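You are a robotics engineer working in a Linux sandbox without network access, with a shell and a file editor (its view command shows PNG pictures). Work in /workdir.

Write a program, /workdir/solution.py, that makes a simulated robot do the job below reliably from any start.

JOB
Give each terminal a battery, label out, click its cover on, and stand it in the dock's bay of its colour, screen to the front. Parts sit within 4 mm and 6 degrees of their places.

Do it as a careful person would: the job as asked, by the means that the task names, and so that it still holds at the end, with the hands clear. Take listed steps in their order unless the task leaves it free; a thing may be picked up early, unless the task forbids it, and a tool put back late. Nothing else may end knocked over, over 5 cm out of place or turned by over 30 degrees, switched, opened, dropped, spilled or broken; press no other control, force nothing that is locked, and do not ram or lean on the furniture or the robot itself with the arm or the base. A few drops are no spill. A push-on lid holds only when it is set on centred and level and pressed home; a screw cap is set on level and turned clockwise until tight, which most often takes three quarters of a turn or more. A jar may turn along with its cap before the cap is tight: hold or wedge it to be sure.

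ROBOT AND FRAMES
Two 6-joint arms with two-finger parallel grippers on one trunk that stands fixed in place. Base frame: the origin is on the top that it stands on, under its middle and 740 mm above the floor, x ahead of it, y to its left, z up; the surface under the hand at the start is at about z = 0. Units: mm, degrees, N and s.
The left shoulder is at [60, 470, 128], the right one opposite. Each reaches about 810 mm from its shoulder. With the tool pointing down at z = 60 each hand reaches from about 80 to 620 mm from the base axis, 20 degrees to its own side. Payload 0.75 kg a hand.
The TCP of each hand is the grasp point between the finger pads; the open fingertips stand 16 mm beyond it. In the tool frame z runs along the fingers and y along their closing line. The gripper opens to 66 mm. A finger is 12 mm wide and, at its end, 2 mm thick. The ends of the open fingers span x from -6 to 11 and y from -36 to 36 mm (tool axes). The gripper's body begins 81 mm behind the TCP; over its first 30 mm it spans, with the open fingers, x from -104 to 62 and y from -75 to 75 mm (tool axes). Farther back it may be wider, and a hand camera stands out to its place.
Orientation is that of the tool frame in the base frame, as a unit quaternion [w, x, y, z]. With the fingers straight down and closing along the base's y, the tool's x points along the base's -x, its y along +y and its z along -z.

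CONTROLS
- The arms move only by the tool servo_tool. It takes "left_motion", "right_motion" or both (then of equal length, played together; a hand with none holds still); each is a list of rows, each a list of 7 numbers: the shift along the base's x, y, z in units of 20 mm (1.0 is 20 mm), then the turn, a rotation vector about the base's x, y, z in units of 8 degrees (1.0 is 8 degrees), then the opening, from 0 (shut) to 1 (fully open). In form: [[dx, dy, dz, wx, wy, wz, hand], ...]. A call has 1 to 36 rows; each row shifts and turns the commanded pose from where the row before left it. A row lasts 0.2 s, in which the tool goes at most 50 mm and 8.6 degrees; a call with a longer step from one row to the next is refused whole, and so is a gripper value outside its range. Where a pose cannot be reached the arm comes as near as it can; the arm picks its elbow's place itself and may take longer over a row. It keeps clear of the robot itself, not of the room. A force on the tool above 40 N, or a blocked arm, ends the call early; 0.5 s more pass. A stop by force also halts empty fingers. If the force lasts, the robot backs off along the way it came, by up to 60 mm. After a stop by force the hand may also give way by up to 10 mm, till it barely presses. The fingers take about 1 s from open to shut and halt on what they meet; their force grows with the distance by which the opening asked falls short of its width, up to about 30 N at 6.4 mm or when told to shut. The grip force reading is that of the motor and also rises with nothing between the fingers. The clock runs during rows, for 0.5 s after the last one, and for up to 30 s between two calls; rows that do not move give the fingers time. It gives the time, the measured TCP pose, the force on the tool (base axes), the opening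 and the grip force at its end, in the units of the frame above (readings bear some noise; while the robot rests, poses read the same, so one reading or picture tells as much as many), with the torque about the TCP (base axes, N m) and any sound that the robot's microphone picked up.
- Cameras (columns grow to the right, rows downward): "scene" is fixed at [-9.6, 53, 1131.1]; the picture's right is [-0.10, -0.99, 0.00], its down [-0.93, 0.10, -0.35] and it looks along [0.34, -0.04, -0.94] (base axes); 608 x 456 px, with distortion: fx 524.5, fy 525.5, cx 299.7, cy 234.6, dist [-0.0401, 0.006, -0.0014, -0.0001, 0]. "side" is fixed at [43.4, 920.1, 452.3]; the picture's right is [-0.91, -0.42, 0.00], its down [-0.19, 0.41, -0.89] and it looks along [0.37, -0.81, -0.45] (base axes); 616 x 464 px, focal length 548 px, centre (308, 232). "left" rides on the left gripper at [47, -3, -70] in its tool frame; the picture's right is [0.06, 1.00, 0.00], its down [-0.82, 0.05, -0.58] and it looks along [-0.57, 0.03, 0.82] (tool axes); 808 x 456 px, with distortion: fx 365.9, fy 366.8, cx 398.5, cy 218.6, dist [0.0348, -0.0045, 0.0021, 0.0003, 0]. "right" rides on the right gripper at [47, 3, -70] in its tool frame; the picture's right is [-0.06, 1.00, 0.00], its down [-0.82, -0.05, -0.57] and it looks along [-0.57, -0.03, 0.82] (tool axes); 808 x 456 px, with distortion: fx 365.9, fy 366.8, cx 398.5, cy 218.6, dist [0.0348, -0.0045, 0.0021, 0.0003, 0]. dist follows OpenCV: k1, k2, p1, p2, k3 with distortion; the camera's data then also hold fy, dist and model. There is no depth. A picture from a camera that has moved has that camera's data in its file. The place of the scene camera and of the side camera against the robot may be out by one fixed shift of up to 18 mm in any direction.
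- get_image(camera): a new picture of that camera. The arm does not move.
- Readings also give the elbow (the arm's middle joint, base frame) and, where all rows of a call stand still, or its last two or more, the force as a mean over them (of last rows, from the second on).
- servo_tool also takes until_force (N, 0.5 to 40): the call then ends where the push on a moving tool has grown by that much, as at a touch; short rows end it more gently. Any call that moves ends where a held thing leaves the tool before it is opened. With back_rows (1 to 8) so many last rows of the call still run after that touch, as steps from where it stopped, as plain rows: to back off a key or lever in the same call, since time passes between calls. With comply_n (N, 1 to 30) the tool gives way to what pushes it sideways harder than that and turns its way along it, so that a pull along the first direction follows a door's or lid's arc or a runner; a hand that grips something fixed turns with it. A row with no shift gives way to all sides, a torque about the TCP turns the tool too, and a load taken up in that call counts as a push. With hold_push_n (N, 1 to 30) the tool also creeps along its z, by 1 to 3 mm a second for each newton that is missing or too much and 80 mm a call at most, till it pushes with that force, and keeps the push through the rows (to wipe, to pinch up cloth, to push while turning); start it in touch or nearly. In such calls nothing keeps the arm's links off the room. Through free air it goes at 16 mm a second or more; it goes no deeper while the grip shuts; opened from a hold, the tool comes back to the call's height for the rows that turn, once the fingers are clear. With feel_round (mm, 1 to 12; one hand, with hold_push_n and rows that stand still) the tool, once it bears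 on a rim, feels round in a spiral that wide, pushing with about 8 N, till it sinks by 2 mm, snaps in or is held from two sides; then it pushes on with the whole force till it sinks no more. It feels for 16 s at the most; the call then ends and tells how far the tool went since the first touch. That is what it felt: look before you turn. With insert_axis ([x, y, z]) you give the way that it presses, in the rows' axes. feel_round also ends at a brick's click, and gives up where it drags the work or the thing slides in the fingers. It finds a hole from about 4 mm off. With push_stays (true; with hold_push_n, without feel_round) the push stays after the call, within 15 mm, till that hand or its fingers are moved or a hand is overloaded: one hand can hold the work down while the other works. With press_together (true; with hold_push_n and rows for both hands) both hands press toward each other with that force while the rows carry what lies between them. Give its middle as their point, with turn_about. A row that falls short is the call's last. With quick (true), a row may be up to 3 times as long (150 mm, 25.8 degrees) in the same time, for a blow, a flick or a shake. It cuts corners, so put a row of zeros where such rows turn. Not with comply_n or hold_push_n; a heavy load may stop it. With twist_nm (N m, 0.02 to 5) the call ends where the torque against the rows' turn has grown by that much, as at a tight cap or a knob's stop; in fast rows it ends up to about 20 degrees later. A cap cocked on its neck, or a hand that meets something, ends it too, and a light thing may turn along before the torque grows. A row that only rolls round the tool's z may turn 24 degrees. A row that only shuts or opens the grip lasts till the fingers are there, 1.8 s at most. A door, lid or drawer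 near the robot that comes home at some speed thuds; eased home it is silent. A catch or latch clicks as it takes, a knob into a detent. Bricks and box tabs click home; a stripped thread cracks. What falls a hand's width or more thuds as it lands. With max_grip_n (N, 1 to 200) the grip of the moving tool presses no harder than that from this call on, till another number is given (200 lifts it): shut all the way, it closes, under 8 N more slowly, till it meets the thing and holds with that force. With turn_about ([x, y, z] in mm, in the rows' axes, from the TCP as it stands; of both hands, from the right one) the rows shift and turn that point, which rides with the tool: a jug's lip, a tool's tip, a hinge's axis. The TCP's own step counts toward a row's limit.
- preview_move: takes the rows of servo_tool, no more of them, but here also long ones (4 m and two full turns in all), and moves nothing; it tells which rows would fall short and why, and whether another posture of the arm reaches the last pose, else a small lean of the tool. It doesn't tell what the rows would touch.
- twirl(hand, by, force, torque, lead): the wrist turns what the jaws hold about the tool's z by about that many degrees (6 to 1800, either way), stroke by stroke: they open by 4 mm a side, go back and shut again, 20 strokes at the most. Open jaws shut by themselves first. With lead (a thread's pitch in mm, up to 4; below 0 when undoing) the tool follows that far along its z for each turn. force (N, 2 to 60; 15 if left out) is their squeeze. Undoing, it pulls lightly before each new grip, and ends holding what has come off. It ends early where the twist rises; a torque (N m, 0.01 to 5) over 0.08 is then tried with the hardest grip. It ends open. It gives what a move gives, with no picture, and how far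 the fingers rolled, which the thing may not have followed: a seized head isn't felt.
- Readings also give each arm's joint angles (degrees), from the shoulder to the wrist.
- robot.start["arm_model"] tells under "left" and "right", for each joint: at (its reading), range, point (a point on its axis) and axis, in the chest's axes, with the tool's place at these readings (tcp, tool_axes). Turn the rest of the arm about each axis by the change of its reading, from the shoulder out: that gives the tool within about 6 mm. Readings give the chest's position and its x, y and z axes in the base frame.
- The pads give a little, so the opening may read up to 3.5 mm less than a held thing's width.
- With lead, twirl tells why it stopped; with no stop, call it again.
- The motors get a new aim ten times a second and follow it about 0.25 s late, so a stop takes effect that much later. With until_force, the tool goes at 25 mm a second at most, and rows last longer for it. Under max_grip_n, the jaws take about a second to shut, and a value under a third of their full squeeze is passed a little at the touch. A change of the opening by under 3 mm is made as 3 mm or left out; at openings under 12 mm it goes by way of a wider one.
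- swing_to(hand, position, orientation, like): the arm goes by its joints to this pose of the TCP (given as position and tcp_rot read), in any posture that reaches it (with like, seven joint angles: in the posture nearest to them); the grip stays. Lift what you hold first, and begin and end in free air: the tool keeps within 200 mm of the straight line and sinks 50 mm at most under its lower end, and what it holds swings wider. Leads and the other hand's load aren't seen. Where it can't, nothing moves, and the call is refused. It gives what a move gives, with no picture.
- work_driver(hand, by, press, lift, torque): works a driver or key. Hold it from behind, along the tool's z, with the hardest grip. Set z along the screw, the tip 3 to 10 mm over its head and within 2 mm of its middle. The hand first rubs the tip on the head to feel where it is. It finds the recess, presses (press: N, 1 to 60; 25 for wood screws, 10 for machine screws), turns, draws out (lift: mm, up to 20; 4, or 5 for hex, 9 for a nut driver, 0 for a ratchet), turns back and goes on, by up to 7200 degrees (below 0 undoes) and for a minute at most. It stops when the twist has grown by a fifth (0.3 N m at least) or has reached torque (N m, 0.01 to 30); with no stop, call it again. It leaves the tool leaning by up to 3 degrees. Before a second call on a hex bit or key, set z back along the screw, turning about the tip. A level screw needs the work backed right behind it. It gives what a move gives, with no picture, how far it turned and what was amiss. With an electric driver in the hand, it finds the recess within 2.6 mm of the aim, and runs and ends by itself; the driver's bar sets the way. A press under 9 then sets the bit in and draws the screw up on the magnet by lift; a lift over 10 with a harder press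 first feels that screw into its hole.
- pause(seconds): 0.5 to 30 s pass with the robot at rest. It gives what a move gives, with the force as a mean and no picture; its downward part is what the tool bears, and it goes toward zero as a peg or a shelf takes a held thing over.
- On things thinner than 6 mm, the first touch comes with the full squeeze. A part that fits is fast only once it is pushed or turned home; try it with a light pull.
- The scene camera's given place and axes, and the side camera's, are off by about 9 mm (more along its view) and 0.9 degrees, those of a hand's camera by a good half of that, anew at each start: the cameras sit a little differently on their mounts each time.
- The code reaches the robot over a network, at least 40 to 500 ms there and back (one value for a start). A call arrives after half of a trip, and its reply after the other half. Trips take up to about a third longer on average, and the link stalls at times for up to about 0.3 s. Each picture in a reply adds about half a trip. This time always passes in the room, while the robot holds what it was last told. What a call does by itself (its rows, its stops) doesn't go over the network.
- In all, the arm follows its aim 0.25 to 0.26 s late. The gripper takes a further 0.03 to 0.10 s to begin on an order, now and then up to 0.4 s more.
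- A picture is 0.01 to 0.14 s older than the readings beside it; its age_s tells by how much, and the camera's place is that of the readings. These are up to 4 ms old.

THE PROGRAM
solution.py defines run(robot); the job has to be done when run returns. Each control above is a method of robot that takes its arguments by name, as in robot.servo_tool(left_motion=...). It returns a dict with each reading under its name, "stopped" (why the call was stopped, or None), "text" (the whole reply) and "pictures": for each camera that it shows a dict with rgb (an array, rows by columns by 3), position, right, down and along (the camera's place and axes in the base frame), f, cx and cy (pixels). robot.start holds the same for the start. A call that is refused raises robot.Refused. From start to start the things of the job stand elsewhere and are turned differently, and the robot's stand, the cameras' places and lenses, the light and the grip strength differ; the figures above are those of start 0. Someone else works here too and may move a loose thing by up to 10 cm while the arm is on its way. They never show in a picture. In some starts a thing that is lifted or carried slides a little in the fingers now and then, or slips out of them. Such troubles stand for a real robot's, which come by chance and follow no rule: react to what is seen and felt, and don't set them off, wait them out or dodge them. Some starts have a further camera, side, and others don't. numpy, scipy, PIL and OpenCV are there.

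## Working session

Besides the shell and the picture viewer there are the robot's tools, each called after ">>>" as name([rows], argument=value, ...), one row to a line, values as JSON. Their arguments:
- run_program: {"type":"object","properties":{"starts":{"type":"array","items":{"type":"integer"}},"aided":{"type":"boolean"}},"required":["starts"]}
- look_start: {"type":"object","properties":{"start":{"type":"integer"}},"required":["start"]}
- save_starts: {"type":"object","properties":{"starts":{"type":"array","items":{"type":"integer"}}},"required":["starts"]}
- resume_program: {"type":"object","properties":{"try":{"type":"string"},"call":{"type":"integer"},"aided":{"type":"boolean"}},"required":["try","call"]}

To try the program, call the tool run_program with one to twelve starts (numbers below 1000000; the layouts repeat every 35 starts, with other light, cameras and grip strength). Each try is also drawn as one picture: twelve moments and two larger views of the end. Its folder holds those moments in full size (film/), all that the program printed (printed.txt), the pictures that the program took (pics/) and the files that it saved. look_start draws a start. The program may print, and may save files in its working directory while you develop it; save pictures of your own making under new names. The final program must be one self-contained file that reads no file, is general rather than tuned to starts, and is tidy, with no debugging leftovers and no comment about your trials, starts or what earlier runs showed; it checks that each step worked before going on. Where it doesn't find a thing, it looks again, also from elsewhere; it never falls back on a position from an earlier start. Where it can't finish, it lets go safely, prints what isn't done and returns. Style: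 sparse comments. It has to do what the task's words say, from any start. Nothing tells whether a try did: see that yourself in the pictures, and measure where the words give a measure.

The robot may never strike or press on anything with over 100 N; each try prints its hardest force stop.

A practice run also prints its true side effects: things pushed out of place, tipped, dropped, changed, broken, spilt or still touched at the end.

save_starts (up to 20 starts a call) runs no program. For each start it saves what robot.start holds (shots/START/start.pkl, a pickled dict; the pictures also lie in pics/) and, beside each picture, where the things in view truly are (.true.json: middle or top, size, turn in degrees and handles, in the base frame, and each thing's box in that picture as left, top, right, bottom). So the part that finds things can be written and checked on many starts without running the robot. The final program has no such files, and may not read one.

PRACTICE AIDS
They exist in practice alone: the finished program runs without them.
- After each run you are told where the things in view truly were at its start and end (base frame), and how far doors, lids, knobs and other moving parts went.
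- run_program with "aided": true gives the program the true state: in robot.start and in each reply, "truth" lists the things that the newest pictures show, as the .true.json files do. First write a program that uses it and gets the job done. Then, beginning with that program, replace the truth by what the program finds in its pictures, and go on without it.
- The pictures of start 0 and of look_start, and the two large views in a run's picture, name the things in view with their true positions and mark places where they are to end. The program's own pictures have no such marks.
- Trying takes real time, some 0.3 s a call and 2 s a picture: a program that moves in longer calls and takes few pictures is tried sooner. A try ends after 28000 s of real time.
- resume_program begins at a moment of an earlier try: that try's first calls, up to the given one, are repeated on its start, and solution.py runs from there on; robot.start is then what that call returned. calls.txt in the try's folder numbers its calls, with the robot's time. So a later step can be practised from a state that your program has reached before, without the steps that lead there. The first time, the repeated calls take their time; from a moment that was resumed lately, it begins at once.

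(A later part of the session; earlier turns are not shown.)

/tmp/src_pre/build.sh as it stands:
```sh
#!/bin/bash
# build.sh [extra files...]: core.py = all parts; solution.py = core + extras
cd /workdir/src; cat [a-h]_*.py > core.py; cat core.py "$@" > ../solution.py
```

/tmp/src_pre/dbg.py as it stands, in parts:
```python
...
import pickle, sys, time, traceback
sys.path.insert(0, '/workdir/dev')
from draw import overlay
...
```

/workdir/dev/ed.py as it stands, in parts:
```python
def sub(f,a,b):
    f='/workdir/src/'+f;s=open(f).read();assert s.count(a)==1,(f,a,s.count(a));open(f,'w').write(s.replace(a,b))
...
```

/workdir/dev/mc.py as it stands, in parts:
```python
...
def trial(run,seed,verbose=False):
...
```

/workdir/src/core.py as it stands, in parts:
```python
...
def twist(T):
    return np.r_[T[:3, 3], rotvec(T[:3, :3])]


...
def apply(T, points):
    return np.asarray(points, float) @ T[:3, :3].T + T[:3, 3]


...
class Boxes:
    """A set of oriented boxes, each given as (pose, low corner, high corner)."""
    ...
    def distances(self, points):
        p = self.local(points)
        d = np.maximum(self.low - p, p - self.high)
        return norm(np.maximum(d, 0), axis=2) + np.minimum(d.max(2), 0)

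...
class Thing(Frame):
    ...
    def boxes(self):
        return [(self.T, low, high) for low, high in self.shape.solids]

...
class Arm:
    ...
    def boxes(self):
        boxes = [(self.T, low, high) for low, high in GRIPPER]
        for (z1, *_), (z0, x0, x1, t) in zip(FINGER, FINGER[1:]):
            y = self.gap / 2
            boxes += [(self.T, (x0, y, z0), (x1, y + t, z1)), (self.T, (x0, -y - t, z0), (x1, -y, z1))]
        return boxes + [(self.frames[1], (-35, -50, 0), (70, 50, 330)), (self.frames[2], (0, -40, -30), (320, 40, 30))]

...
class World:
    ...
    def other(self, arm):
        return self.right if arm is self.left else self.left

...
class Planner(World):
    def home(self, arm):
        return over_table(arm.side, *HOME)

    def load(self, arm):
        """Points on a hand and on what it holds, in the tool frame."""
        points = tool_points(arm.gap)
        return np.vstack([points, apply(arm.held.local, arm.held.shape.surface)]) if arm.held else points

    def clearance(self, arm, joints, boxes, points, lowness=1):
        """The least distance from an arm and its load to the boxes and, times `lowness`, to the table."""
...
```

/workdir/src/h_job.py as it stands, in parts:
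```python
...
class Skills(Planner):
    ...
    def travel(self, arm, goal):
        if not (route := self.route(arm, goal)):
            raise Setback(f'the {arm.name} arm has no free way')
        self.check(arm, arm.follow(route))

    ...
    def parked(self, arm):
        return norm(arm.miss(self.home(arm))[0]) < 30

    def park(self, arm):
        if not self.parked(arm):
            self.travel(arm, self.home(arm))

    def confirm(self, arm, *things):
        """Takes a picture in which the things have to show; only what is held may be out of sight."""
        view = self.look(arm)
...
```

>>> run_program(starts=[16,98,22,36,104,105,106,107,108,109,110,111])

```text
start 16: the program ran to its end; ended at 872 s after 620 calls; force stops 0; side effects: none; picture: runs/030_start16/film.png
truly, at the start (base frame, mm): red terminal middle [263.0, 173.0, 11.0], turned 87.0 degrees; battery pack middle [138.0, -297.0, 9.0], turned -18.0 degrees; yellow terminal middle [341.0, 441.0, 11.0], turned 132.0 degrees; battery pack middle [306.0, -109.0, 9.0], turned 97.0 degrees; green terminal middle [256.0, 35.0, 11.0], turned 120.0 degrees; battery pack middle [549.0, -479.0, 9.0], turned -120.0 degrees; blue terminal middle [281.0, 282.0, 11.0], turned -79.0 degrees; battery pack middle [189.0, -574.0, 9.0], turned -72.0 degrees; battery cover middle [345.0, -214.0, 6.0], turned -97.0 degrees; battery cover middle [250.0, -264.0, 6.0], turned -97.0 degrees; battery cover middle [437.0, -404.0, 6.0], turned -71.0 degrees; battery cover middle [264.0, -376.0, 6.0], turned -168.0 degrees; terminal leaflet middle [582.0, 261.0, 133.0], turned -87.0 degrees
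truly, at the end (base frame, mm): red terminal middle [445.0, 73.0, 92.0], turned 90.0 degrees; battery pack middle [452.0, 72.0, 103.0], turned 90.0 degrees; yellow terminal middle [444.0, -16.0, 92.0], turned 90.0 degrees; battery pack middle [455.0, -108.0, 103.0], turned 90.0 degrees; green terminal middle [444.0, -108.0, 92.0], turned 90.0 degrees; battery pack middle [456.0, -198.0, 103.0], turned 90.0 degrees; blue terminal middle [446.0, -198.0, 92.0], turned 90.0 degrees; battery pack middle [452.0, -16.0, 103.0], turned 90.0 degrees; battery cover middle [461.0, -108.0, 104.0], turned -90.0 degrees; battery cover middle [462.0, 73.0, 104.0], turned -90.0 degrees; battery cover middle [462.0, -198.0, 104.0], turned -90.0 degrees; battery cover middle [461.0, -16.0, 104.0], turned 90.0 degrees; terminal leaflet middle [582.0, 261.0, 133.0], turned -87.0 degrees; steel roller middle [405.0, 725.0, 24.0], turned -90.0 degrees
slip
slip
the left arm was stopped
the right arm was stopped
slip
slip
calls 620 wall 1530 cpu 78

start 98: the program ran to its end; ended at 843 s after 567 calls; force stops 0; side effects: none; picture: runs/030_start98/film.png
truly, at the start (base frame, mm): red terminal middle [267.0, 289.0, 11.0], turned 85.0 degrees; battery pack middle [190.0, 32.0, 9.0], turned 98.0 degrees; yellow terminal middle [286.0, 560.0, 11.0], turned 104.0 degrees; battery pack middle [262.0, -249.0, 9.0], turned -86.0 degrees; green terminal middle [347.0, 141.0, 11.0], turned 80.0 degrees; battery pack middle [287.0, -49.0, 9.0], turned -26.0 degrees; blue terminal middle [387.0, 423.0, 11.0], turned -178.0 degrees; battery pack middle [166.0, -124.0, 9.0], turned -79.0 degrees; battery cover middle [390.0, -10.0, 6.0], turned 97.0 degrees;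 battery cover middle [332.0, -146.0, 6.0], turned -27.0 degrees; battery cover middle [445.0, -249.0, 6.0], turned 24.0 degrees; battery cover middle [410.0, -410.0, 6.0], turned 128.0 degrees; terminal leaflet middle [621.0, 387.0, 133.0], turned -86.0 degrees
truly, at the end (base frame, mm): red terminal middle [494.0, 172.0, 92.0], turned 91.0 degrees; battery pack middle [504.0, 172.0, 103.0], turned 92.0 degrees; yellow terminal middle [495.0, 83.0, 92.0], turned 90.0 degrees; battery pack middle [505.0, -97.0, 103.0], turned 90.0 degrees; green terminal middle [494.0, -6.0, 92.0], turned 90.0 degrees; battery pack middle [504.0, -6.0, 103.0], turned 90.0 degrees; blue terminal middle [495.0, -97.0, 92.0], turned 90.0 degrees; battery pack middle [505.0, 84.0, 103.0], turned 90.0 degrees; battery cover middle [511.0, -6.0, 104.0], turned 90.0 degrees; battery cover middle [511.0, 173.0, 104.0], turned -89.0 degrees; battery cover middle [512.0, -97.0, 104.0], turned 90.0 degrees; battery cover middle [512.0, 83.0, 104.0], turned 90.0 degrees; terminal leaflet middle [621.0, 387.0, 133.0], turned -86.0 degrees
the battery has moved
the battery has moved
slip
slip
slip
slip
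calls 567 wall 1501 cpu 79

start 22: the program ran to its end; ended at 990 s after 595 calls; force stops 0; side effects: none; picture: runs/030_start22/film.png
truly, at the start (base frame, mm): red terminal middle [162.0, 194.0, 11.0], turned 90.0 degrees; battery pack middle [-36.0, -259.0, 9.0], turned -10.0 degrees; yellow terminal middle [248.0, 404.0, 11.0], turned 84.0 degrees; battery pack middle [174.0, -108.0, 9.0], turned -113.0 degrees; green terminal middle [210.0, 98.0, 11.0], turned 88.0 degrees; battery pack middle [9.0, -137.0, 9.0], turned 14.0 degrees; blue terminal middle [154.0, 297.0, 11.0], turned 72.0 degrees; battery pack middle [440.0, -389.0, 9.0], turned -59.0 degrees; battery cover middle [228.0, -195.0, 6.0], turned -74.0 degrees; battery cover middle [116.0, -250.0, 6.0], turned -102.0 degrees; battery cover middle [253.0, -398.0, 6.0], turned -79.0 degrees; battery cover middle [139.0, -350.0, 6.0], turned -124.0 degrees; terminal leaflet middle [481.0, 263.0, 133.0], turned -91.0 degrees
truly, at the end (base frame, mm): red terminal middle [344.0, 74.0, 92.0], turned 90.0 degrees; battery pack middle [353.0, -16.0, 103.0], turned 90.0 degrees; yellow terminal middle [345.0, -16.0, 92.0], turned 90.0 degrees; battery pack middle [352.0, -107.0, 103.0], turned 90.0 degrees; green terminal middle [344.0, -107.0, 92.0], turned 90.0 degrees; battery pack middle [354.0, -198.0, 103.0], turned 90.0 degrees; blue terminal middle [345.0, -198.0, 92.0], turned 90.0 degrees; battery pack middle [352.0, 75.0, 103.0], turned 90.0 degrees; battery cover middle [361.0, -107.0, 104.0], turned -90.0 degrees; battery cover middle [361.0, 74.0, 104.0], turned 90.0 degrees; battery cover middle [362.0, -197.0, 104.0], turned -90.0 degrees; battery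 cover middle [362.0, -16.0, 104.0], turned -90.0 degrees; terminal leaflet middle [481.0, 263.0, 133.0], turned -91.0 degrees; steel roller middle [305.0, 725.0, 24.0], turned -90.0 degrees; steel roller middle [305.0, 769.0, 24.0], turned -90.0 degrees
slip
slip
slip
slip
the cover is not where it was
calls 595 wall 1706 cpu 109

start 36: the program ran to its end; ended at 925 s after 678 calls; force stops 0; side effects: none; picture: runs/030_start36/film.png
truly, at the start (base frame, mm): red terminal middle [338.0, 243.0, 11.0], turned 93.0 degrees; battery pack middle [356.0, 86.0, 9.0], turned 83.0 degrees; yellow terminal middle [349.0, 487.0, 11.0], turned -79.0 degrees; battery pack middle [247.0, -460.0, 9.0], turned -42.0 degrees; green terminal middle [238.0, 51.0, 11.0], turned 90.0 degrees; battery pack middle [230.0, -363.0, 9.0], turned 78.0 degrees; blue terminal middle [369.0, 333.0, 11.0], turned 86.0 degrees; battery pack middle [124.0, -106.0, 9.0], turned 80.0 degrees; battery cover middle [334.0, -74.0, 6.0], turned 180.0 degrees; battery cover middle [321.0, -162.0, 6.0], turned -116.0 degrees; battery cover middle [351.0, -292.0, 6.0], turned -122.0 degrees; battery cover middle [497.0, -478.0, 6.0], turned 31.0 degrees; terminal leaflet middle [639.0, 316.0, 133.0], turned -90.0 degrees
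truly, at the end (base frame, mm): red terminal middle [495.0, 122.0, 92.0], turned 90.0 degrees; battery pack middle [502.0, -58.0, 103.0], turned 90.0 degrees; yellow terminal middle [494.0, 34.0, 92.0], turned 90.0 degrees; battery pack middle [502.0, 34.0, 103.0], turned 90.0 degrees; green terminal middle [494.0, -57.0, 92.0], turned 90.0 degrees; battery pack middle [505.0, 123.0, 103.0], turned 90.0 degrees; blue terminal middle [495.0, -147.0, 92.0], turned 90.0 degrees; battery pack middle [505.0, -148.0, 103.0], turned 90.0 degrees; battery cover middle [511.0, -57.0, 104.0], turned -90.0 degrees; battery cover middle [511.0, 122.0, 104.0], turned -90.0 degrees; battery cover middle [511.0, -147.0, 104.0], turned -90.0 degrees; battery cover middle [511.0, 34.0, 104.0], turned 90.0 degrees; terminal leaflet middle [639.0, 316.0, 133.0], turned -90.0 degrees
slip
slip
slip
slip
calls 678 wall 1647 cpu 82

start 104: the program ran to its end; ended at 921 s after 651 calls; force stops 0; side effects: none; picture: runs/030_start104/film.png
truly, at the start (base frame, mm): red terminal middle [244.0, 199.0, 11.0], turned 92.0 degrees; battery pack middle [221.0, -412.0, 9.0], turned -122.0 degrees; yellow terminal middle [254.0, 456.0, 11.0], turned -23.0 degrees; battery pack middle [196.0, 46.0, 9.0], turned -39.0 degrees; green terminal middle [316.0, 91.0, 11.0], turned 98.0 degrees; battery pack middle [461.0, -323.0, 9.0], turned 79.0 degrees; blue terminal middle [351.0, 294.0, 11.0], turned 84.0 degrees; battery pack middle [85.0, -227.0, 9.0], turned 72.0 degrees; battery cover middle [291.0, -144.0, 6.0], turned -90.0 degrees; battery cover middle [240.0, -277.0, 6.0], turned -97.0 degrees; battery cover middle [427.0, -395.0, 6.0], turned -90.0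 degrees; battery cover middle [477.0, -505.0, 6.0], turned -116.0 degrees; terminal leaflet middle [567.0, 276.0, 133.0], turned -86.0 degrees
truly, at the end (base frame, mm): red terminal middle [445.0, 74.0, 92.0], turned 90.0 degrees; battery pack middle [452.0, -17.0, 103.0], turned 90.0 degrees; yellow terminal middle [445.0, -16.0, 92.0], turned 90.0 degrees; battery pack middle [452.0, 73.0, 103.0], turned 90.0 degrees; green terminal middle [445.0, -108.0, 92.0], turned 90.0 degrees; battery pack middle [455.0, -108.0, 103.0], turned 90.0 degrees; blue terminal middle [445.0, -197.0, 92.0], turned 90.0 degrees; battery pack middle [455.0, -197.0, 103.0], turned 90.0 degrees; battery cover middle [461.0, -108.0, 104.0], turned -90.0 degrees; battery cover middle [461.0, 74.0, 104.0], turned -90.0 degrees; battery cover middle [461.0, -197.0, 104.0], turned -90.0 degrees; battery cover middle [462.0, -16.0, 104.0], turned -90.0 degrees; terminal leaflet middle [567.0, 276.0, 133.0], turned -86.0 degrees; steel roller middle [405.0, 725.0, 24.0], turned -90.0 degrees
the left arm was stopped
slip
slip
slip
slip
the green terminal is not where it was
calls 651 wall 1674 cpu 87

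start 105: the program ran to its end; ended at 895 s after 601 calls; force stops 0; side effects: none; picture: runs/030_start105/film.png
truly, at the start (base frame, mm): red terminal middle [371.0, 239.0, 11.0], turned 103.0 degrees; battery pack middle [509.0, -364.0, 9.0], turned -123.0 degrees; yellow terminal middle [257.0, 470.0, 11.0], turned -127.0 degrees; battery pack middle [411.0, -68.0, 9.0], turned -12.0 degrees; green terminal middle [309.0, 86.0, 11.0], turned 90.0 degrees; battery pack middle [235.0, -196.0, 9.0], turned 98.0 degrees; blue terminal middle [367.0, 334.0, 11.0], turned 88.0 degrees; battery pack middle [237.0, -295.0, 9.0], turned -116.0 degrees; battery cover middle [308.0, -65.0, 6.0], turned -15.0 degrees; battery cover middle [384.0, -209.0, 6.0], turned -73.0 degrees; battery cover middle [390.0, -364.0, 6.0], turned 37.0 degrees; battery cover middle [359.0, -505.0, 6.0], turned 178.0 degrees; terminal leaflet middle [614.0, 318.0, 133.0], turned -84.0 degrees
truly, at the end (base frame, mm): red terminal middle [495.0, 123.0, 92.0], turned 90.0 degrees; battery pack middle [502.0, -145.0, 103.0], turned 90.0 degrees; yellow terminal middle [496.0, 32.0, 92.0], turned 90.0 degrees; battery pack middle [502.0, -56.0, 103.0], turned 90.0 degrees; green terminal middle [494.0, -56.0, 92.0], turned 90.0 degrees; battery pack middle [503.0, 122.0, 103.0], turned 90.0 degrees; blue terminal middle [495.0, -146.0, 92.0], turned 90.0 degrees; battery pack middle [506.0, 33.0, 103.0], turned 90.0 degrees; battery cover middle [511.0, -56.0, 104.0], turned 90.0 degrees; battery cover middle [511.0, -146.0, 104.0], turned -90.0 degrees; battery cover middle [512.0, 123.0, 104.0], turned 90.0 degrees; battery cover middle [512.0, 32.0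, 104.0], turned -90.0 degrees; terminal leaflet middle [614.0, 318.0, 133.0], turned -84.0 degrees
slip
slip
slip
slip
calls 601 wall 1560 cpu 67

start 106: the program ran to its end; ended at 2977 s after 1286 calls; force stops 0; side effects: none; picture: runs/030_start106/film.png
truly, at the start (base frame, mm): red terminal middle [338.0, 243.0, 11.0], turned 93.0 degrees; battery pack middle [356.0, 86.0, 9.0], turned 83.0 degrees; yellow terminal middle [349.0, 487.0, 11.0], turned -79.0 degrees; battery pack middle [247.0, -459.0, 9.0], turned -42.0 degrees; green terminal middle [238.0, 51.0, 11.0], turned 91.0 degrees; battery pack middle [230.0, -363.0, 9.0], turned 78.0 degrees; blue terminal middle [369.0, 333.0, 11.0], turned 86.0 degrees; battery pack middle [124.0, -106.0, 9.0], turned 80.0 degrees; battery cover middle [334.0, -74.0, 6.0], turned 180.0 degrees; battery cover middle [321.0, -162.0, 6.0], turned -116.0 degrees; battery cover middle [351.0, -292.0, 6.0], turned -122.0 degrees; battery cover middle [497.0, -478.0, 6.0], turned 31.0 degrees; terminal leaflet middle [639.0, 316.0, 133.0], turned -90.0 degrees
truly, at the end (base frame, mm): red terminal middle [631.0, 24.0, 28.0], turned 95.0 degrees; battery pack middle [325.0, -36.0, 28.0], turned 106.0 degrees; yellow terminal middle [349.0, 487.0, 11.0], turned -79.0 degrees; battery pack middle [222.0, 67.0, 9.0], turned 90.0 degrees; green terminal middle [495.0, -57.0, 92.0], turned 90.0 degrees; battery pack middle [644.0, 33.0, 27.0], turned 86.0 degrees; blue terminal middle [286.0, -287.0, 28.0], turned 122.0 degrees; battery pack middle [503.0, -58.0, 103.0], turned 90.0 degrees; battery cover middle [512.0, -57.0, 104.0], turned -90.0 degrees; battery cover middle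 [644.0, 40.0, 28.0], turned -16.0 degrees; battery cover middle [302.0, -300.0, 28.0], turned -94.0 degrees; battery cover middle [497.0, -478.0, 6.0], turned 31.0 degrees; terminal leaflet middle [639.0, 316.0, 133.0], turned -90.0 degrees
slip
slip
slip
the red terminal or its bay is not to be seen
the red terminal or its bay is not to be seen
the red terminal or its bay is not to be seen
the red terminal or its bay is not to be seen
the red terminal or its bay is not to be seen
the red terminal or its bay is not to be seen
the red terminal or its bay is not to be seen
the red terminal or its bay is not to be seen
the red terminal or its bay is not to be seen
the red terminal or its bay is not to be seen
the blue terminal is not where it was
the battery is not where it was
the battery is not where it was
RuntimeError: too many: slip
calls 1286 wall 3950 cpu 465

start 107: the program ran to its end; ended at 996 s after 738 calls; force stops 0; side effects: none; picture: runs/030_start107/film.png
truly, at the start (base frame, mm): red terminal middle [214.0, 277.0, 11.0], turned 88.0 degrees; battery pack middle [231.0, -19.0, 9.0], turned 27.0 degrees; yellow terminal middle [349.0, 515.0, 11.0], turned -78.0 degrees; battery pack middle [193.0, -183.0, 9.0], turned 67.0 degrees; green terminal middle [316.0, 168.0, 11.0], turned 116.0 degrees; battery pack middle [176.0, -315.0, 9.0], turned 38.0 degrees; blue terminal middle [365.0, 406.0, 11.0], turned 109.0 degrees; battery pack middle [313.0, -118.0, 9.0], turned 140.0 degrees; battery cover middle [336.0, 26.0, 6.0], turned 32.0 degrees; battery cover middle [340.0, -211.0, 6.0], turned -69.0 degrees; battery cover middle [379.0, -409.0, 6.0], turned -84.0 degrees; terminal leaflet middle [578.0, 380.0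, 133.0], turned -87.0 degrees
truly, at the end (base frame, mm): red terminal middle [444.0, 172.0, 92.0], turned 89.0 degrees; battery pack middle [452.0, 173.0, 103.0], turned 89.0 degrees; yellow terminal middle [445.0, 82.0, 92.0], turned 90.0 degrees; battery pack middle [455.0, -98.0, 103.0], turned 90.0 degrees; green terminal middle [445.0, -7.0, 92.0], turned 90.0 degrees; battery pack middle [455.0, 83.0, 103.0], turned 90.0 degrees; blue terminal middle [445.0, -98.0, 92.0], turned 90.0 degrees; battery pack middle [453.0, -7.0, 103.0], turned 90.0 degrees; battery cover middle [462.0, -7.0, 104.0], turned 90.0 degrees; battery cover middle [461.0, 172.0, 104.0], turned -91.0 degrees; battery cover middle [461.0, -98.0, 104.0], turned 90.0 degrees; battery cover middle [461.0, 82.0, 104.0], turned -90.0 degrees; terminal leaflet middle [578.0, 380.0, 133.0], turned -87.0 degrees
the left arm was stopped
the green terminal is not where it was
slip
slip
slip
slip
the cover lies the other way up
the left arm was stopped
the cover lies the other way up
the right arm was stopped
the right arm was stopped
calls 738 wall 1809 cpu 98

start 108: the program ran to its end; ended at 853 s after 653 calls; force stops 0; side effects: none; picture: runs/030_start108/film.png
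truly, at the start (base frame, mm): red terminal middle [270.0, 223.0, 11.0], turned -42.0 degrees; battery pack middle [322.0, -22.0, 9.0], turned -35.0 degrees; yellow terminal middle [437.0, 509.0, 11.0], turned 103.0 degrees; battery pack middle [412.0, -465.0, 9.0], turned -95.0 degrees; green terminal middle [343.0, 102.0, 11.0], turned 84.0 degrees; battery pack middle [194.0, -360.0, 9.0], turned -69.0 degrees; blue terminal middle [405.0, 382.0, 11.0], turned 54.0 degrees; battery pack middle [206.0, -117.0, 9.0], turned -1.0 degrees; battery cover middle [385.0, -122.0, 6.0], turned 24.0 degrees; battery cover middle [292.0, -125.0, 6.0], turned -91.0 degrees; battery cover middle [248.0, -236.0, 6.0], turned -171.0 degrees; battery cover middle [500.0, -417.0, 6.0], turned -101.0 degrees; terminal leaflet middle [629.0, 408.0, 133.0], turned -90.0 degrees
truly, at the end (base frame, mm): red terminal middle [495.0, 172.0, 92.0], turned 90.0 degrees; battery pack middle [503.0, 172.0, 103.0], turned 90.0 degrees; yellow terminal middle [495.0, 83.0, 92.0], turned 90.0 degrees; battery pack middle [505.0, 84.0, 103.0], turned 90.0 degrees; green terminal middle [495.0, -6.0, 92.0], turned 91.0 degrees; battery pack middle [505.0, -96.0, 103.0], turned 90.0 degrees; blue terminal middle [495.0, -96.0, 92.0], turned 90.0 degrees; battery pack middle [504.0, -6.0, 103.0], turned 91.0 degrees; battery cover middle [511.0, 172.0, 104.0], turned 90.0 degrees; battery cover middle [512.0, -6.0, 104.0], turned -89.0 degrees; battery cover middle [511.0, -96.0, 104.0], turned -90.0 degrees; battery cover middle [511.0, 83.0, 104.0], turned -90.0 degrees; terminal leaflet middle [629.0, 408.0, 133.0], turned -90.0 degrees
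slip
slip
slip
the cover is not where it was
slip
the blue terminal has moved
calls 653 wall 1560 cpu 79

start 109: the program ran to its end; ended at 797 s after 547 calls; force stops 0; side effects: none; picture: runs/030_start109/film.png
truly, at the start (base frame, mm): red terminal middle [319.0, 207.0, 11.0], turned 99.0 degrees; battery pack middle [515.0, -176.0, 9.0], turned -24.0 degrees; yellow terminal middle [331.0, 505.0, 11.0], turned 115.0 degrees; battery pack middle [204.0, -19.0, 9.0], turned 163.0 degrees; green terminal middle [312.0, 88.0, 11.0], turned -105.0 degrees; battery pack middle [126.0, -276.0, 9.0], turned -173.0 degrees; blue terminal middle [351.0, 358.0, 11.0], turned 65.0 degrees; battery pack middle [283.0, -64.0, 9.0], turned -116.0 degrees; battery cover middle [354.0, -145.0, 6.0], turned -85.0 degrees; battery cover middle [320.0, -230.0, 6.0], turned -84.0 degrees; battery cover middle [337.0, -329.0, 6.0], turned 89.0 degrees; battery cover middle [468.0, -320.0, 6.0], turned -175.0 degrees; terminal leaflet middle [567.0, 365.0, 133.0], turned -83.0 degrees
truly, at the end (base frame, mm): red terminal middle [445.0, 172.0, 92.0], turned 90.0 degrees; battery pack middle [453.0, 173.0, 103.0], turned 90.0 degrees; yellow terminal middle [444.0, 83.0, 92.0], turned 90.0 degrees; battery pack middle [454.0, -98.0, 103.0], turned 90.0 degrees; green terminal middle [445.0, -7.0, 92.0], turned 90.0 degrees; battery pack middle [454.0, 84.0, 103.0], turned 90.0 degrees; blue terminal middle [445.0, -98.0, 92.0], turned 90.0 degrees; battery pack middle [455.0, -7.0, 103.0], turned 90.0 degrees; battery cover middle [462.0, -7.0, 104.0], turned -90.0 degrees; battery cover middle [462.0, 172.0, 104.0], turned -90.0 degrees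; battery cover middle [461.0, 83.0, 104.0], turned 90.0 degrees; battery cover middle [461.0, -98.0, 104.0], turned -90.0 degrees; terminal leaflet middle [567.0, 365.0, 133.0], turned -83.0 degrees
slip
slip
slip
slip
calls 547 wall 1425 cpu 71

start 110: the program ran to its end; ended at 904 s after 635 calls; force stops 0; side effects: none; picture: runs/030_start110/film.png
truly, at the start (base frame, mm): red terminal middle [312.0, 296.0, 11.0], turned 91.0 degrees; battery pack middle [271.0, 61.0, 9.0], turned -125.0 degrees; yellow terminal middle [361.0, 508.0, 11.0], turned -66.0 degrees; battery pack middle [312.0, -399.0, 9.0], turned -165.0 degrees; green terminal middle [275.0, 178.0, 11.0], turned 83.0 degrees; battery pack middle [193.0, -73.0, 9.0], turned -138.0 degrees; blue terminal middle [325.0, 396.0, 11.0], turned 92.0 degrees; battery pack middle [286.0, -309.0, 9.0], turned 41.0 degrees; battery cover middle [330.0, -81.0, 6.0], turned -97.0 degrees; battery cover middle [290.0, -179.0, 6.0], turned -107.0 degrees; battery cover middle [386.0, -271.0, 6.0], turned 159.0 degrees; battery cover middle [407.0, -366.0, 6.0], turned -65.0 degrees; terminal leaflet middle [638.0, 371.0, 133.0], turned -90.0 degrees
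truly, at the end (base frame, mm): red terminal middle [495.0, 173.0, 92.0], turned 90.0 degrees; battery pack middle [502.0, -8.0, 103.0], turned 90.0 degrees; yellow terminal middle [495.0, 82.0, 92.0], turned 90.0 degrees; battery pack middle [506.0, 83.0, 103.0], turned 90.0 degrees; green terminal middle [495.0, -8.0, 92.0], turned 90.0 degrees; battery pack middle [502.0, 173.0, 103.0], turned 90.0 degrees; blue terminal middle [495.0, -98.0, 92.0], turned 91.0 degrees; battery pack middle [504.0, -97.0, 103.0], turned 91.0 degrees; battery cover middle [511.0, -8.0, 104.0], turned -90.0 degrees; battery cover middle [511.0, 173.0, 104.0], turned -90.0 degrees; battery cover middle [511.0, -97.0, 104.0], turned 91.0 degrees; battery cover middle [512.0, 82.0, 104.0], turned -90.0 degrees; terminal leaflet middle [638.0, 371.0, 133.0], turned -90.0 degrees
slip
slip
slip
slip
the cover is not where it was
calls 635 wall 1605 cpu 71

start 111: the program ran to its end; ended at 967 s after 698 calls; force stops 0; side effects: none; picture: runs/030_start111/film.png
truly, at the start (base frame, mm): red terminal middle [288.0, 245.0, 11.0], turned 90.0 degrees; battery pack middle [425.0, -59.0, 9.0], turned -6.0 degrees; yellow terminal middle [280.0, 443.0, 11.0], turned 63.0 degrees; battery pack middle [221.0, -377.0, 9.0], turned 114.0 degrees; green terminal middle [277.0, 102.0, 11.0], turned 115.0 degrees; battery pack middle [312.0, -68.0, 9.0], turned 150.0 degrees; blue terminal middle [310.0, 334.0, 11.0], turned 86.0 degrees; battery pack middle [177.0, -127.0, 9.0], turned -136.0 degrees; battery cover middle [359.0, -183.0, 6.0], turned -112.0 degrees; battery cover middle [420.0, -257.0, 6.0], turned -87.0 degrees; battery cover middle [302.0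, -277.0, 6.0], turned 140.0 degrees; battery cover middle [514.0, -435.0, 6.0], turned -36.0 degrees; terminal leaflet middle [626.0, 330.0, 133.0], turned -89.0 degrees
truly, at the end (base frame, mm): red terminal middle [495.0, 123.0, 92.0], turned 90.0 degrees; battery pack middle [503.0, 32.0, 103.0], turned 90.0 degrees; yellow terminal middle [495.0, 32.0, 92.0], turned 90.0 degrees; battery pack middle [505.0, -148.0, 103.0], turned 90.0 degrees; green terminal middle [495.0, -57.0, 92.0], turned 90.0 degrees; battery pack middle [503.0, -57.0, 103.0], turned 90.0 degrees; blue terminal middle [495.0, -148.0, 92.0], turned 90.0 degrees; battery pack middle [503.0, 124.0, 103.0], turned 90.0 degrees; battery cover middle [512.0, -148.0, 104.0], turned -90.0 degrees; battery cover middle [512.0, -57.0, 104.0], turned -90.0 degrees; battery cover middle [512.0, 123.0, 104.0], turned 90.0 degrees; battery cover middle [512.0, 32.0, 104.0], turned -90.0 degrees; terminal leaflet middle [626.0, 330.0, 133.0], turned -89.0 degrees
the battery has moved
slip
slip
slip
slip
the blue terminal has moved
the left arm was stopped
calls 698 wall 1668 cpu 81
```

```bash
cd /workdir; grep -c ok tmp/mc0.txt; grep -v '{} $' tmp/mc0.txt | cut -c1-420; for s in 16 104 107 111; do echo == $s; grep -e REPLY -e SLIP -e SETB -e found runs/030_start$s/log.txt | cut -c1-130; done
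```

```text
90
027_start97 34 ok picks 21 cpu 31 {'   LIMIT right [ 30.    6.4  64.2  -0.5 128.5   0. ]': 1} 
027_start98 35 ok picks 21 cpu 40 {'the left arm has no free way': 4} 
026_start81 49 ok picks 21 cpu 28 {'   LIMIT right [ 29.3   4.5  66.4  -0.3 128.4   0.2]': 1} 
026_start87 53 ok picks 21 cpu 23 {'   LIMIT left [-30.1   5.   65.5   0.4 128.8  -0.9]': 1} 
027_start100 60 ok picks 20 cpu 41 {'the left arm has no free way': 1} 
027_start2 65 ok picks 22 cpu 43 {'   LIMIT right [ 30.4   4.   67.3   0.1 127.5   1. ]': 1} 
026_start81 85 ok picks 21 cpu 32 {'   LIMIT right [ 29.3   4.5  66.4  -0.3 128.4   0.2]': 1} 
== 16
39 SLIP battery 0 [280.5 -36.1  43.    0.7   1.3 108.1]
41 SETBACK slip
48 found battery [282.  -35.8  -0.1  -0.5   0.  108. ] 0 False
153 SLIP green terminal 2 [155.3 -60.  162.5  40.3  94.7 103.1]
154 REPLY None {'heard': 'thud'}
155 SETBACK slip
163 found green terminal [ 198.7  -26.6   34.2  -66.8 -165.1    1.3] 180 False
221 REPLY stopped in row 7 (left hand): the held thing left the tool; the commanded pose is now the measured one {}
221 SETBACK the left arm was stopped
229 found red terminal [252.9  48.9   0.    0.1   0.   83.6] 0 False
239 REPLY stopped in row 12 (right hand): the held thing left the tool; the commanded pose is now the measured one {}
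239 SETBACK the right arm was stopped
247 found battery [225.6 -22.8  -0.   -0.   -0.4  53.2] 0 False
401 SLIP cover 0 [ 301.6 -244.4   76.4    1.1    1.5  104.4]
403 SETBACK slip
410 found cover [ 302.1 -244.4   -0.4    0.     0.   104.6] 0 False
544 SLIP cover 0 [ 299.  -178.9   93.4   -1.     0.1   54.6]
545 REPLY None {'heard': 'thud'}
546 SETBACK slip
553 found cover [ 308.4 -184.8    0.4   -0.4    1.    56.5] 0 False
== 104
39 REPLY stopped in row 8 (left hand): the held thing left the tool; the commanded pose is now the measured one {}
39 SETBACK the left arm was stopped
47 found green terminal [242.2 -27.8  -0.   -0.2   0.4 109.4] 0 False
96 SLIP cover 0 [231.3 -30.9  29.2  -0.1  -0.6 109.6]
98 SETBACK slip
150 SLIP green terminal 2 [147.2  25.2 133.4  33.6  68.2 113.1]
152 SETBACK slip
159 found green terminal [125.3   9.3  10.8  -5.9 -10.2 128.2] 0 True
188 SLIP green terminal 2 [269.4  98.2  80.3  -0.    0.3 120.4]
190 SETBACK slip
197 found green terminal [270.8  88.6  10.8   5.5   8.9 109.3] 0 True
209 SLIP green terminal 2 [229.5 -29.3  38.1  -0.3  -1.2 119.6]
211 SETBACK slip
219 found green terminal [231.5 -28.3   0.1   0.    0.1 123.2] 0 False
244 SETBACK the green terminal is not where it was
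== 107
33 REPLY stopped in row 4 (left hand): the held thing left the tool; the commanded pose is now the measured one {}
33 SETBACK the left arm was stopped
40 found green terminal [314.1 170.9   0.4   0.2   0.6 116.6] 0 False
42 SETBACK the green terminal is not where it was
49 found green terminal [270.7 124.3   0.2  -0.2   0.4 116.8] 0 False
97 SLIP cover 0 [179.1   4.3  59.6  -0.4  -0.1  30.5]
99 SETBACK slip
110 found cover [180.4   8.4  19.7  -1.4   4.6  27.8] 0 True
121 found cover [220.3   4.6  19.6   0.8   2.8  27.4] 0 True
133 SLIP cover 0 [230.3  45.5  56.4  -0.5   0.6  48.1]
135 SETBACK slip
142 found cover [229.9  45.3   0.3  -0.7   0.6  48.2] 0 False
359 SLIP battery 0 [ 201.3 -133.6   41.6    0.9    1.1   73.1]
361 SETBACK slip
368 found battery [ 196.4 -138.4    0.    -0.3   -0.2   73.8] 0 False
398 SLIP cover 0 [224.9 -24.3  61.6  -0.4  -0.5  89.9]
400 SETBACK slip
410 found cover [224.4 -90.3  -0.6   0.4   0.5 110.2] 0 False
413 SETBACK the cover lies the other way up
444 REPLY stopped in row 22 (left hand): the held thing left the tool; the commanded pose is now the measured one {}
444 SETBACK the left arm was stopped
451 found cover [349.5 236.3  -1.5   1.5  -0.8 150.3] 0 False
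453 SETBACK the cover lies the other way up
672 REPLY stopped in row 4 (right hand): the held thing left the tool; the commanded pose is now the measured one {}
672 SETBACK the right arm was stopped
679 found yellow terminal [227.9  -8.4   0.4   0.2   0.6  90.1] 0 False
687 REPLY stopped in row 4 (right hand): the held thing left the tool; the commanded pose is now the measured one {}
687 SETBACK the right arm was stopped
694 found yellow terminal [228.7  -8.9   0.2   0.1   0.6  91.6] 0 False
== 111
45 SETBACK the battery has moved
58 SLIP battery 0 [265.4  -3.1  57.9  -0.5  -0.5 130.5]
60 SETBACK slip
68 found battery [267.4  -6.1  21.5  -0.2  -0.2 130.9] 0 True
80 SLIP battery 0 [266.7  -5.1  54.7   0.7   1.1 130.9]
82 SETBACK slip
90 found battery [268.9  -3.7  20.7   0.5  -1.2 137.2] 0 True
121 SLIP battery 0 [241.9 -23.6  53.3  -0.2   0.4 120. ]
123 SETBACK slip
130 found battery [242.5 -21.5  20.6  -1.4  -0.4 115.8] 0 True
193 SLIP cover 0 [219.7 -16.4  28.5  -0.1  -0.1 120.4]
195 SETBACK slip
404 SETBACK the blue terminal has moved
574 found battery [415.8 -24.    0.    0.3   1.5  -4.9] 0 False
584 REPLY None {'left hand out of reach, approached as far as the arm can': 'row 24 (row 24: the arm is stretched; short by 5.0 mm
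584 SETBACK the left arm was stopped
590 found battery [407.7  16.2   0.4  -0.4   0.7  -4.7] 0 False
```

```bash
cd /workdir; grep -v ' look ' runs/030_start111/log.txt | awk '$1>=560 && $1<=600' | cut -c1-260; ./py dev/mc.py 027_start97 34 | grep -B3 -A2 LIMIT | cut -c1-120;  ./py dev/mc.py 027_start98 35 | grep -B2 -A2 'free way' | cut -c1-120
```

```text
560   align [ 1.1 -0.9  3.9] 0.7
561     sag left [-0.4  2.5 -3.7  0.7  3.   0.1] [ 0.1 -0.5  0.4 -0.1 -0.2  0. ]
562   align [0.6 0.3 2.8] 0.4
563     sag left [-0.4  2.1 -3.4  0.6  2.9  0.1] [ 0.  -0.7  0.8  0.2 -0.5 -0.1]
564   align [0.1 0.1 2.8] 0.4
565     sag left [-0.4  1.5 -2.7  0.8  2.5  0.1] [ 0.  -0.5  0.7  0.3 -0.3 -0.1]
566   align [0.1 0.7 2. ] 0.3
569     sag left [-0.4  1.  -2.   1.   2.2  0.1] [-2.2 -1.4  8.1  3.  -6.6 -0. ]
570     sag right [ 0.1 -0.1  0.8 -0.9 -0.9  0.3] [ 0.4 -0.2 -1.1 -0.7  0.4  0.6]
572     sag left [-2.  -0.3  4.   3.9 -4.3  0.1] [ 0.1  0.  -0.3 -0.  -0.4 -0.6]
573     sag right [ 0.5 -0.2 -0.2 -1.6 -0.6  0.8] [-0.9  0.1 -0.9  1.9  1.2 -0.7]
574 found battery [415.8 -24.    0.    0.3   1.5  -4.9] 0 False
574 drag battery left [415.8 -24.    0.    0.    0.   -4.9] [407.1  25.3   0.    0.    0.   -4.9] [ -3.5   6.1  34.  148.4 -85.7  19.5]
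575     sag right [-0.3 -0.2 -1.1  0.3  0.5  0.2] [ 0.8  0.7  1.4 -1.3 -1.  -0.2]
576     sag left [-2.  -0.3  3.8  3.9 -4.5 -0.5] [ 3.7 -0.  -2.5 -8.4  2.2  4.7]
578     sag left [ 1.7 -0.3  1.4 -4.4 -2.4  4.2] [ 0.   1.1 -1.4 -0.4  1.   1.3]
579   align [-0.2 -1.2 -4.2] 1.3
580     sag left [ 1.8  0.8  0.1 -4.8 -1.5  5.5] [ 0.1  0.   0.  -0.3 -0.1  0.2]
581   align [ 0.1 -0.4  0.6] 0.4
584 REPLY None {'left hand out of reach, approached as far as the arm can': 'row 24 (row 24: the arm is stretched; short by 5.0 mm and 3.0 degrees)'}
584 SETBACK the left arm was stopped
587     sag left [ 1.8  0.8  0.1 -5.  -1.5  5.6] [ 0.4 -0.8  0.1  0.2 -0.2  0.5]
589     sag left [ 2.   0.   0.2 -4.8 -1.7  6.1] [ -1.4  -7.9  13.3   3.2 -10.7  -2.3]
590 found battery [407.7  16.2   0.4  -0.4   0.7  -4.7] 0 False
590 pick battery right [407.7  16.2   0.    0.    0.   -4.7] [  -0.    -6.3   26.1 -121.  -121.   -12.7]
591     sag left [ 0.6 -3.   4.  -1.6 -5.   3.8] [ 0.2  4.5 -3.8 -0.2  3.8  1.6]
592     sag right [ 0.4  0.4  0.2 -1.  -0.5  0.1] [-1.  -1.2  0.1  2.5 -0.8 -1.1]
594     sag right [-0.6 -0.8  0.3  1.5 -1.2 -1. ] [-0.1  0.   0.3  0.2 -0.4 -0.4]
595   align [ 0.6 -0.3  0.6] 0.3
596     sag right [-0.7 -0.8  0.5  1.6 -1.5 -1.3] [-0.1  0.1 -0.5  0.2  0.5 -0.5]
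597   align [ 0.2 -0.1  1.4] 0.3
598     sag right [-0.7 -0.7  0.1  1.8 -1.1 -1.8] [ 0.   0.  -0.3 -0.   0.3  0.1]
599   align [-0.2  0.5  2.4] 0.3
600     sag right [-0.7 -0.7 -0.1  1.8 -0.9 -1.7] [ 0.1 -0.2  0.  -0.1 -0.2  0.3]
moved
   LIMIT right [ 30.    6.4  64.2  -0.5 128.5   0. ]
moved
    pick battery right [ 279.2 -219.7    0.    -0.    -0.  -122. ] [ -0.   -3.   26.  127.3 127.3   0. ]
moved
    pick battery right [261.4 -83.6  -0.    0.    0.  -16.4] [ -0.   -3.   26.  127.3 127.3   0. ]
the left arm has no free way
    pick battery right [261.4 -83.6  -0.    0.    0.  -16.4] [ -0.   -3.   26.  127.3 127.3   0. ]
the left arm has no free way
    pick battery right [261.4 -83.6  -0.    0.    0.  -16.4] [ -0.   -3.   26.  127.3 127.3   0. ]
the left arm has no free way
    pick battery right [261.4 -83.6  -0.    0.    0.  -16.4] [ -0.   -3.   26.  127.3 127.3   0. ]
the left arm has no free way
moved
    pick battery right [289.6 -25.5  -0.    0.    0.  -24.7] [   0.     3.    26.   127.3 -127.3   -0. ]
```

```bash
cd /workdir; cat > tmp/nf.py <<'EOF'
from mc import *
r=Planner.route
def route(s,arm,goal,margin=25):
    x=r(s,arm,goal,margin)
    if x is None:
        o=s.other(arm);b=Boxes(s.boxes(arm,[arm.held]));p=s.load(arm)
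        print('NOWAY',arm.name,twist(arm.T),'->',goal[:3,3],'other',twist(o.T),'clear',s.clearance(arm,arm.joints,b,p),'q',arm.joints)
        B=s.boxes(arm,[arm.held]);d=b.distances(apply(arm.T,p)).min(1);i=d.argmin();print('   nearest',i,len(o.boxes()),B[i][0][:3,3],B[i][1:],d[i])
    return x
Planner.route=route
trial(sys.argv[1],int(sys.argv[2]),True)
EOF
./py tmp/nf.py 027_start98 35 | grep -A1 -e NOWAY -e 'ok ' | cut -c1-330; ./py tmp/nf.py 027_start100 60 | grep -A1 -e NOWAY -e 'ok '| cut -c1-330
```

```text
NOWAY left [ 100.5  -75.5  134.5 -173.9  -46.6   -0. ] -> [304.3 381.1 250. ] other [291.9 -45.1 141.  -96.3 152.1   0. ] clear 8.66795844483805 q [-86.   42.7  42.2  -0.   95.1  64. ]
   nearest 17 16 [0. 0. 0.] ((-45, -25, 0), (25, 25, 1200)) 8.66795844483805
--
NOWAY left [ 100.5  -75.5  134.5 -173.9  -46.6   -0. ] -> [304.3 381.1 250. ] other [291.9 -45.1 201.  -96.3 152.1   0. ] clear 6.66795844483805 q [-86.   42.7  42.2  -0.   95.1  64. ]
   nearest 17 16 [0. 0. 0.] ((-45, -25, 0), (25, 25, 1200)) 6.66795844483805
--
NOWAY left [ 100.5  -75.5  134.5 -173.9  -46.6   -0. ] -> [304.3 381.1 250. ] other [291.9 -45.2 261.  -96.3 152.1   0. ] clear 4.66795844483805 q [-86.   42.7  42.2  -0.   95.1  64. ]
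   nearest 17 16 [0. 0. 0.] ((-45, -25, 0), (25, 25, 1200)) 4.66795844483805
--
NOWAY left [ 100.5  -75.5  134.5 -173.9  -46.6   -0. ] -> [304.3 381.1 250. ] other [291.9 -45.2 261.  -96.3 152.1   0. ] clear 2.6679584448380496 q [-86.   42.7  42.2  -0.   95.1  64. ]
   nearest 17 16 [0. 0. 0.] ((-45, -25, 0), (25, 25, 1200)) 2.6679584448380496
--
027_start98 35 ok  {} [('move', 'battery', array([261., -84.])), ('move', 'battery', array([290., -25.])), ('drop', 'cover', array([344., -42.])), ('drop', 'blue terminal', array([155., -37.]))]
NOWAY left [ 304.3  381.1  250.   -31.3 -177.3   -0. ] -> [305.9  -0.4  74.9] other [325.3  -5.3  81.4 178.7 -21.8  -0. ] clear 117.3380315292377 q [-20.3 -18.9 105.2   0.   93.6  -0.3]
   nearest 19 16 [ 60. 470.   0.] ((-38, -38, 0), (38, 38, 170)) 193.31113379192917
--
027_start100 60 ok  {} [('drop', 'battery', array([ 386., -112.])), ('move', 'battery', array([317., -86.]))]
```

```bash
cd /workdir; ls runs/030_start105 | grep -v -e state -e jpg; head -c 700 shots/0/pics/000_scene.true.json
```

```text
calls.pkl
calls.txt
film
film.png
log.txt
pics
printed.txt
solution.py
```

View /workdir/runs/030_start105/film.png

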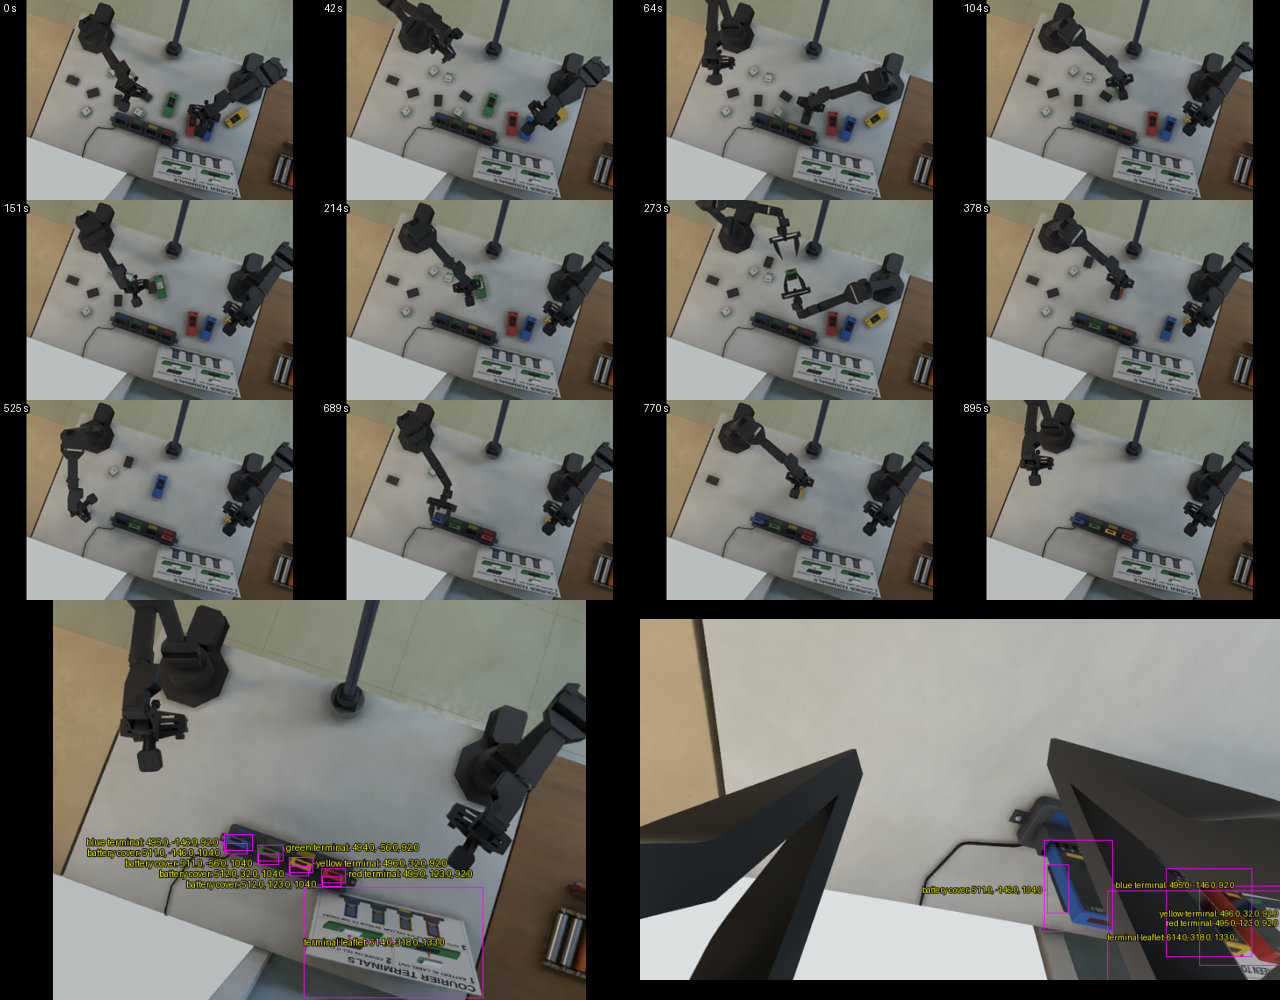

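```bash
cd /workdir; cat > tmp/e.py <<'EOF'
import sys;sys.path.insert(0,'/workdir/dev')
from ed import *
H='h_job.py'
sub(H,'''        if not self.parked(arm):
            self.travel(arm, self.home(arm))
''','''        if not self.parked(arm):
            if not self.route(arm, self.home(arm)):
                self.travel(self.other(arm), self.home(self.other(arm)))
            self.travel(arm, self.home(arm))
''')
EOF
./py tmp/e.py; src/build.sh dbg.py; ./py dev/mc.py 35 36; rm -rf runs/025_* runs/028_*; cp -r src bak/src_031; (./py dev/mc.py 90 200 > tmp/mc1.txt 2>&1 &)
```

```text
027_start98 35 ok picks 21 cpu 50 {} 
```

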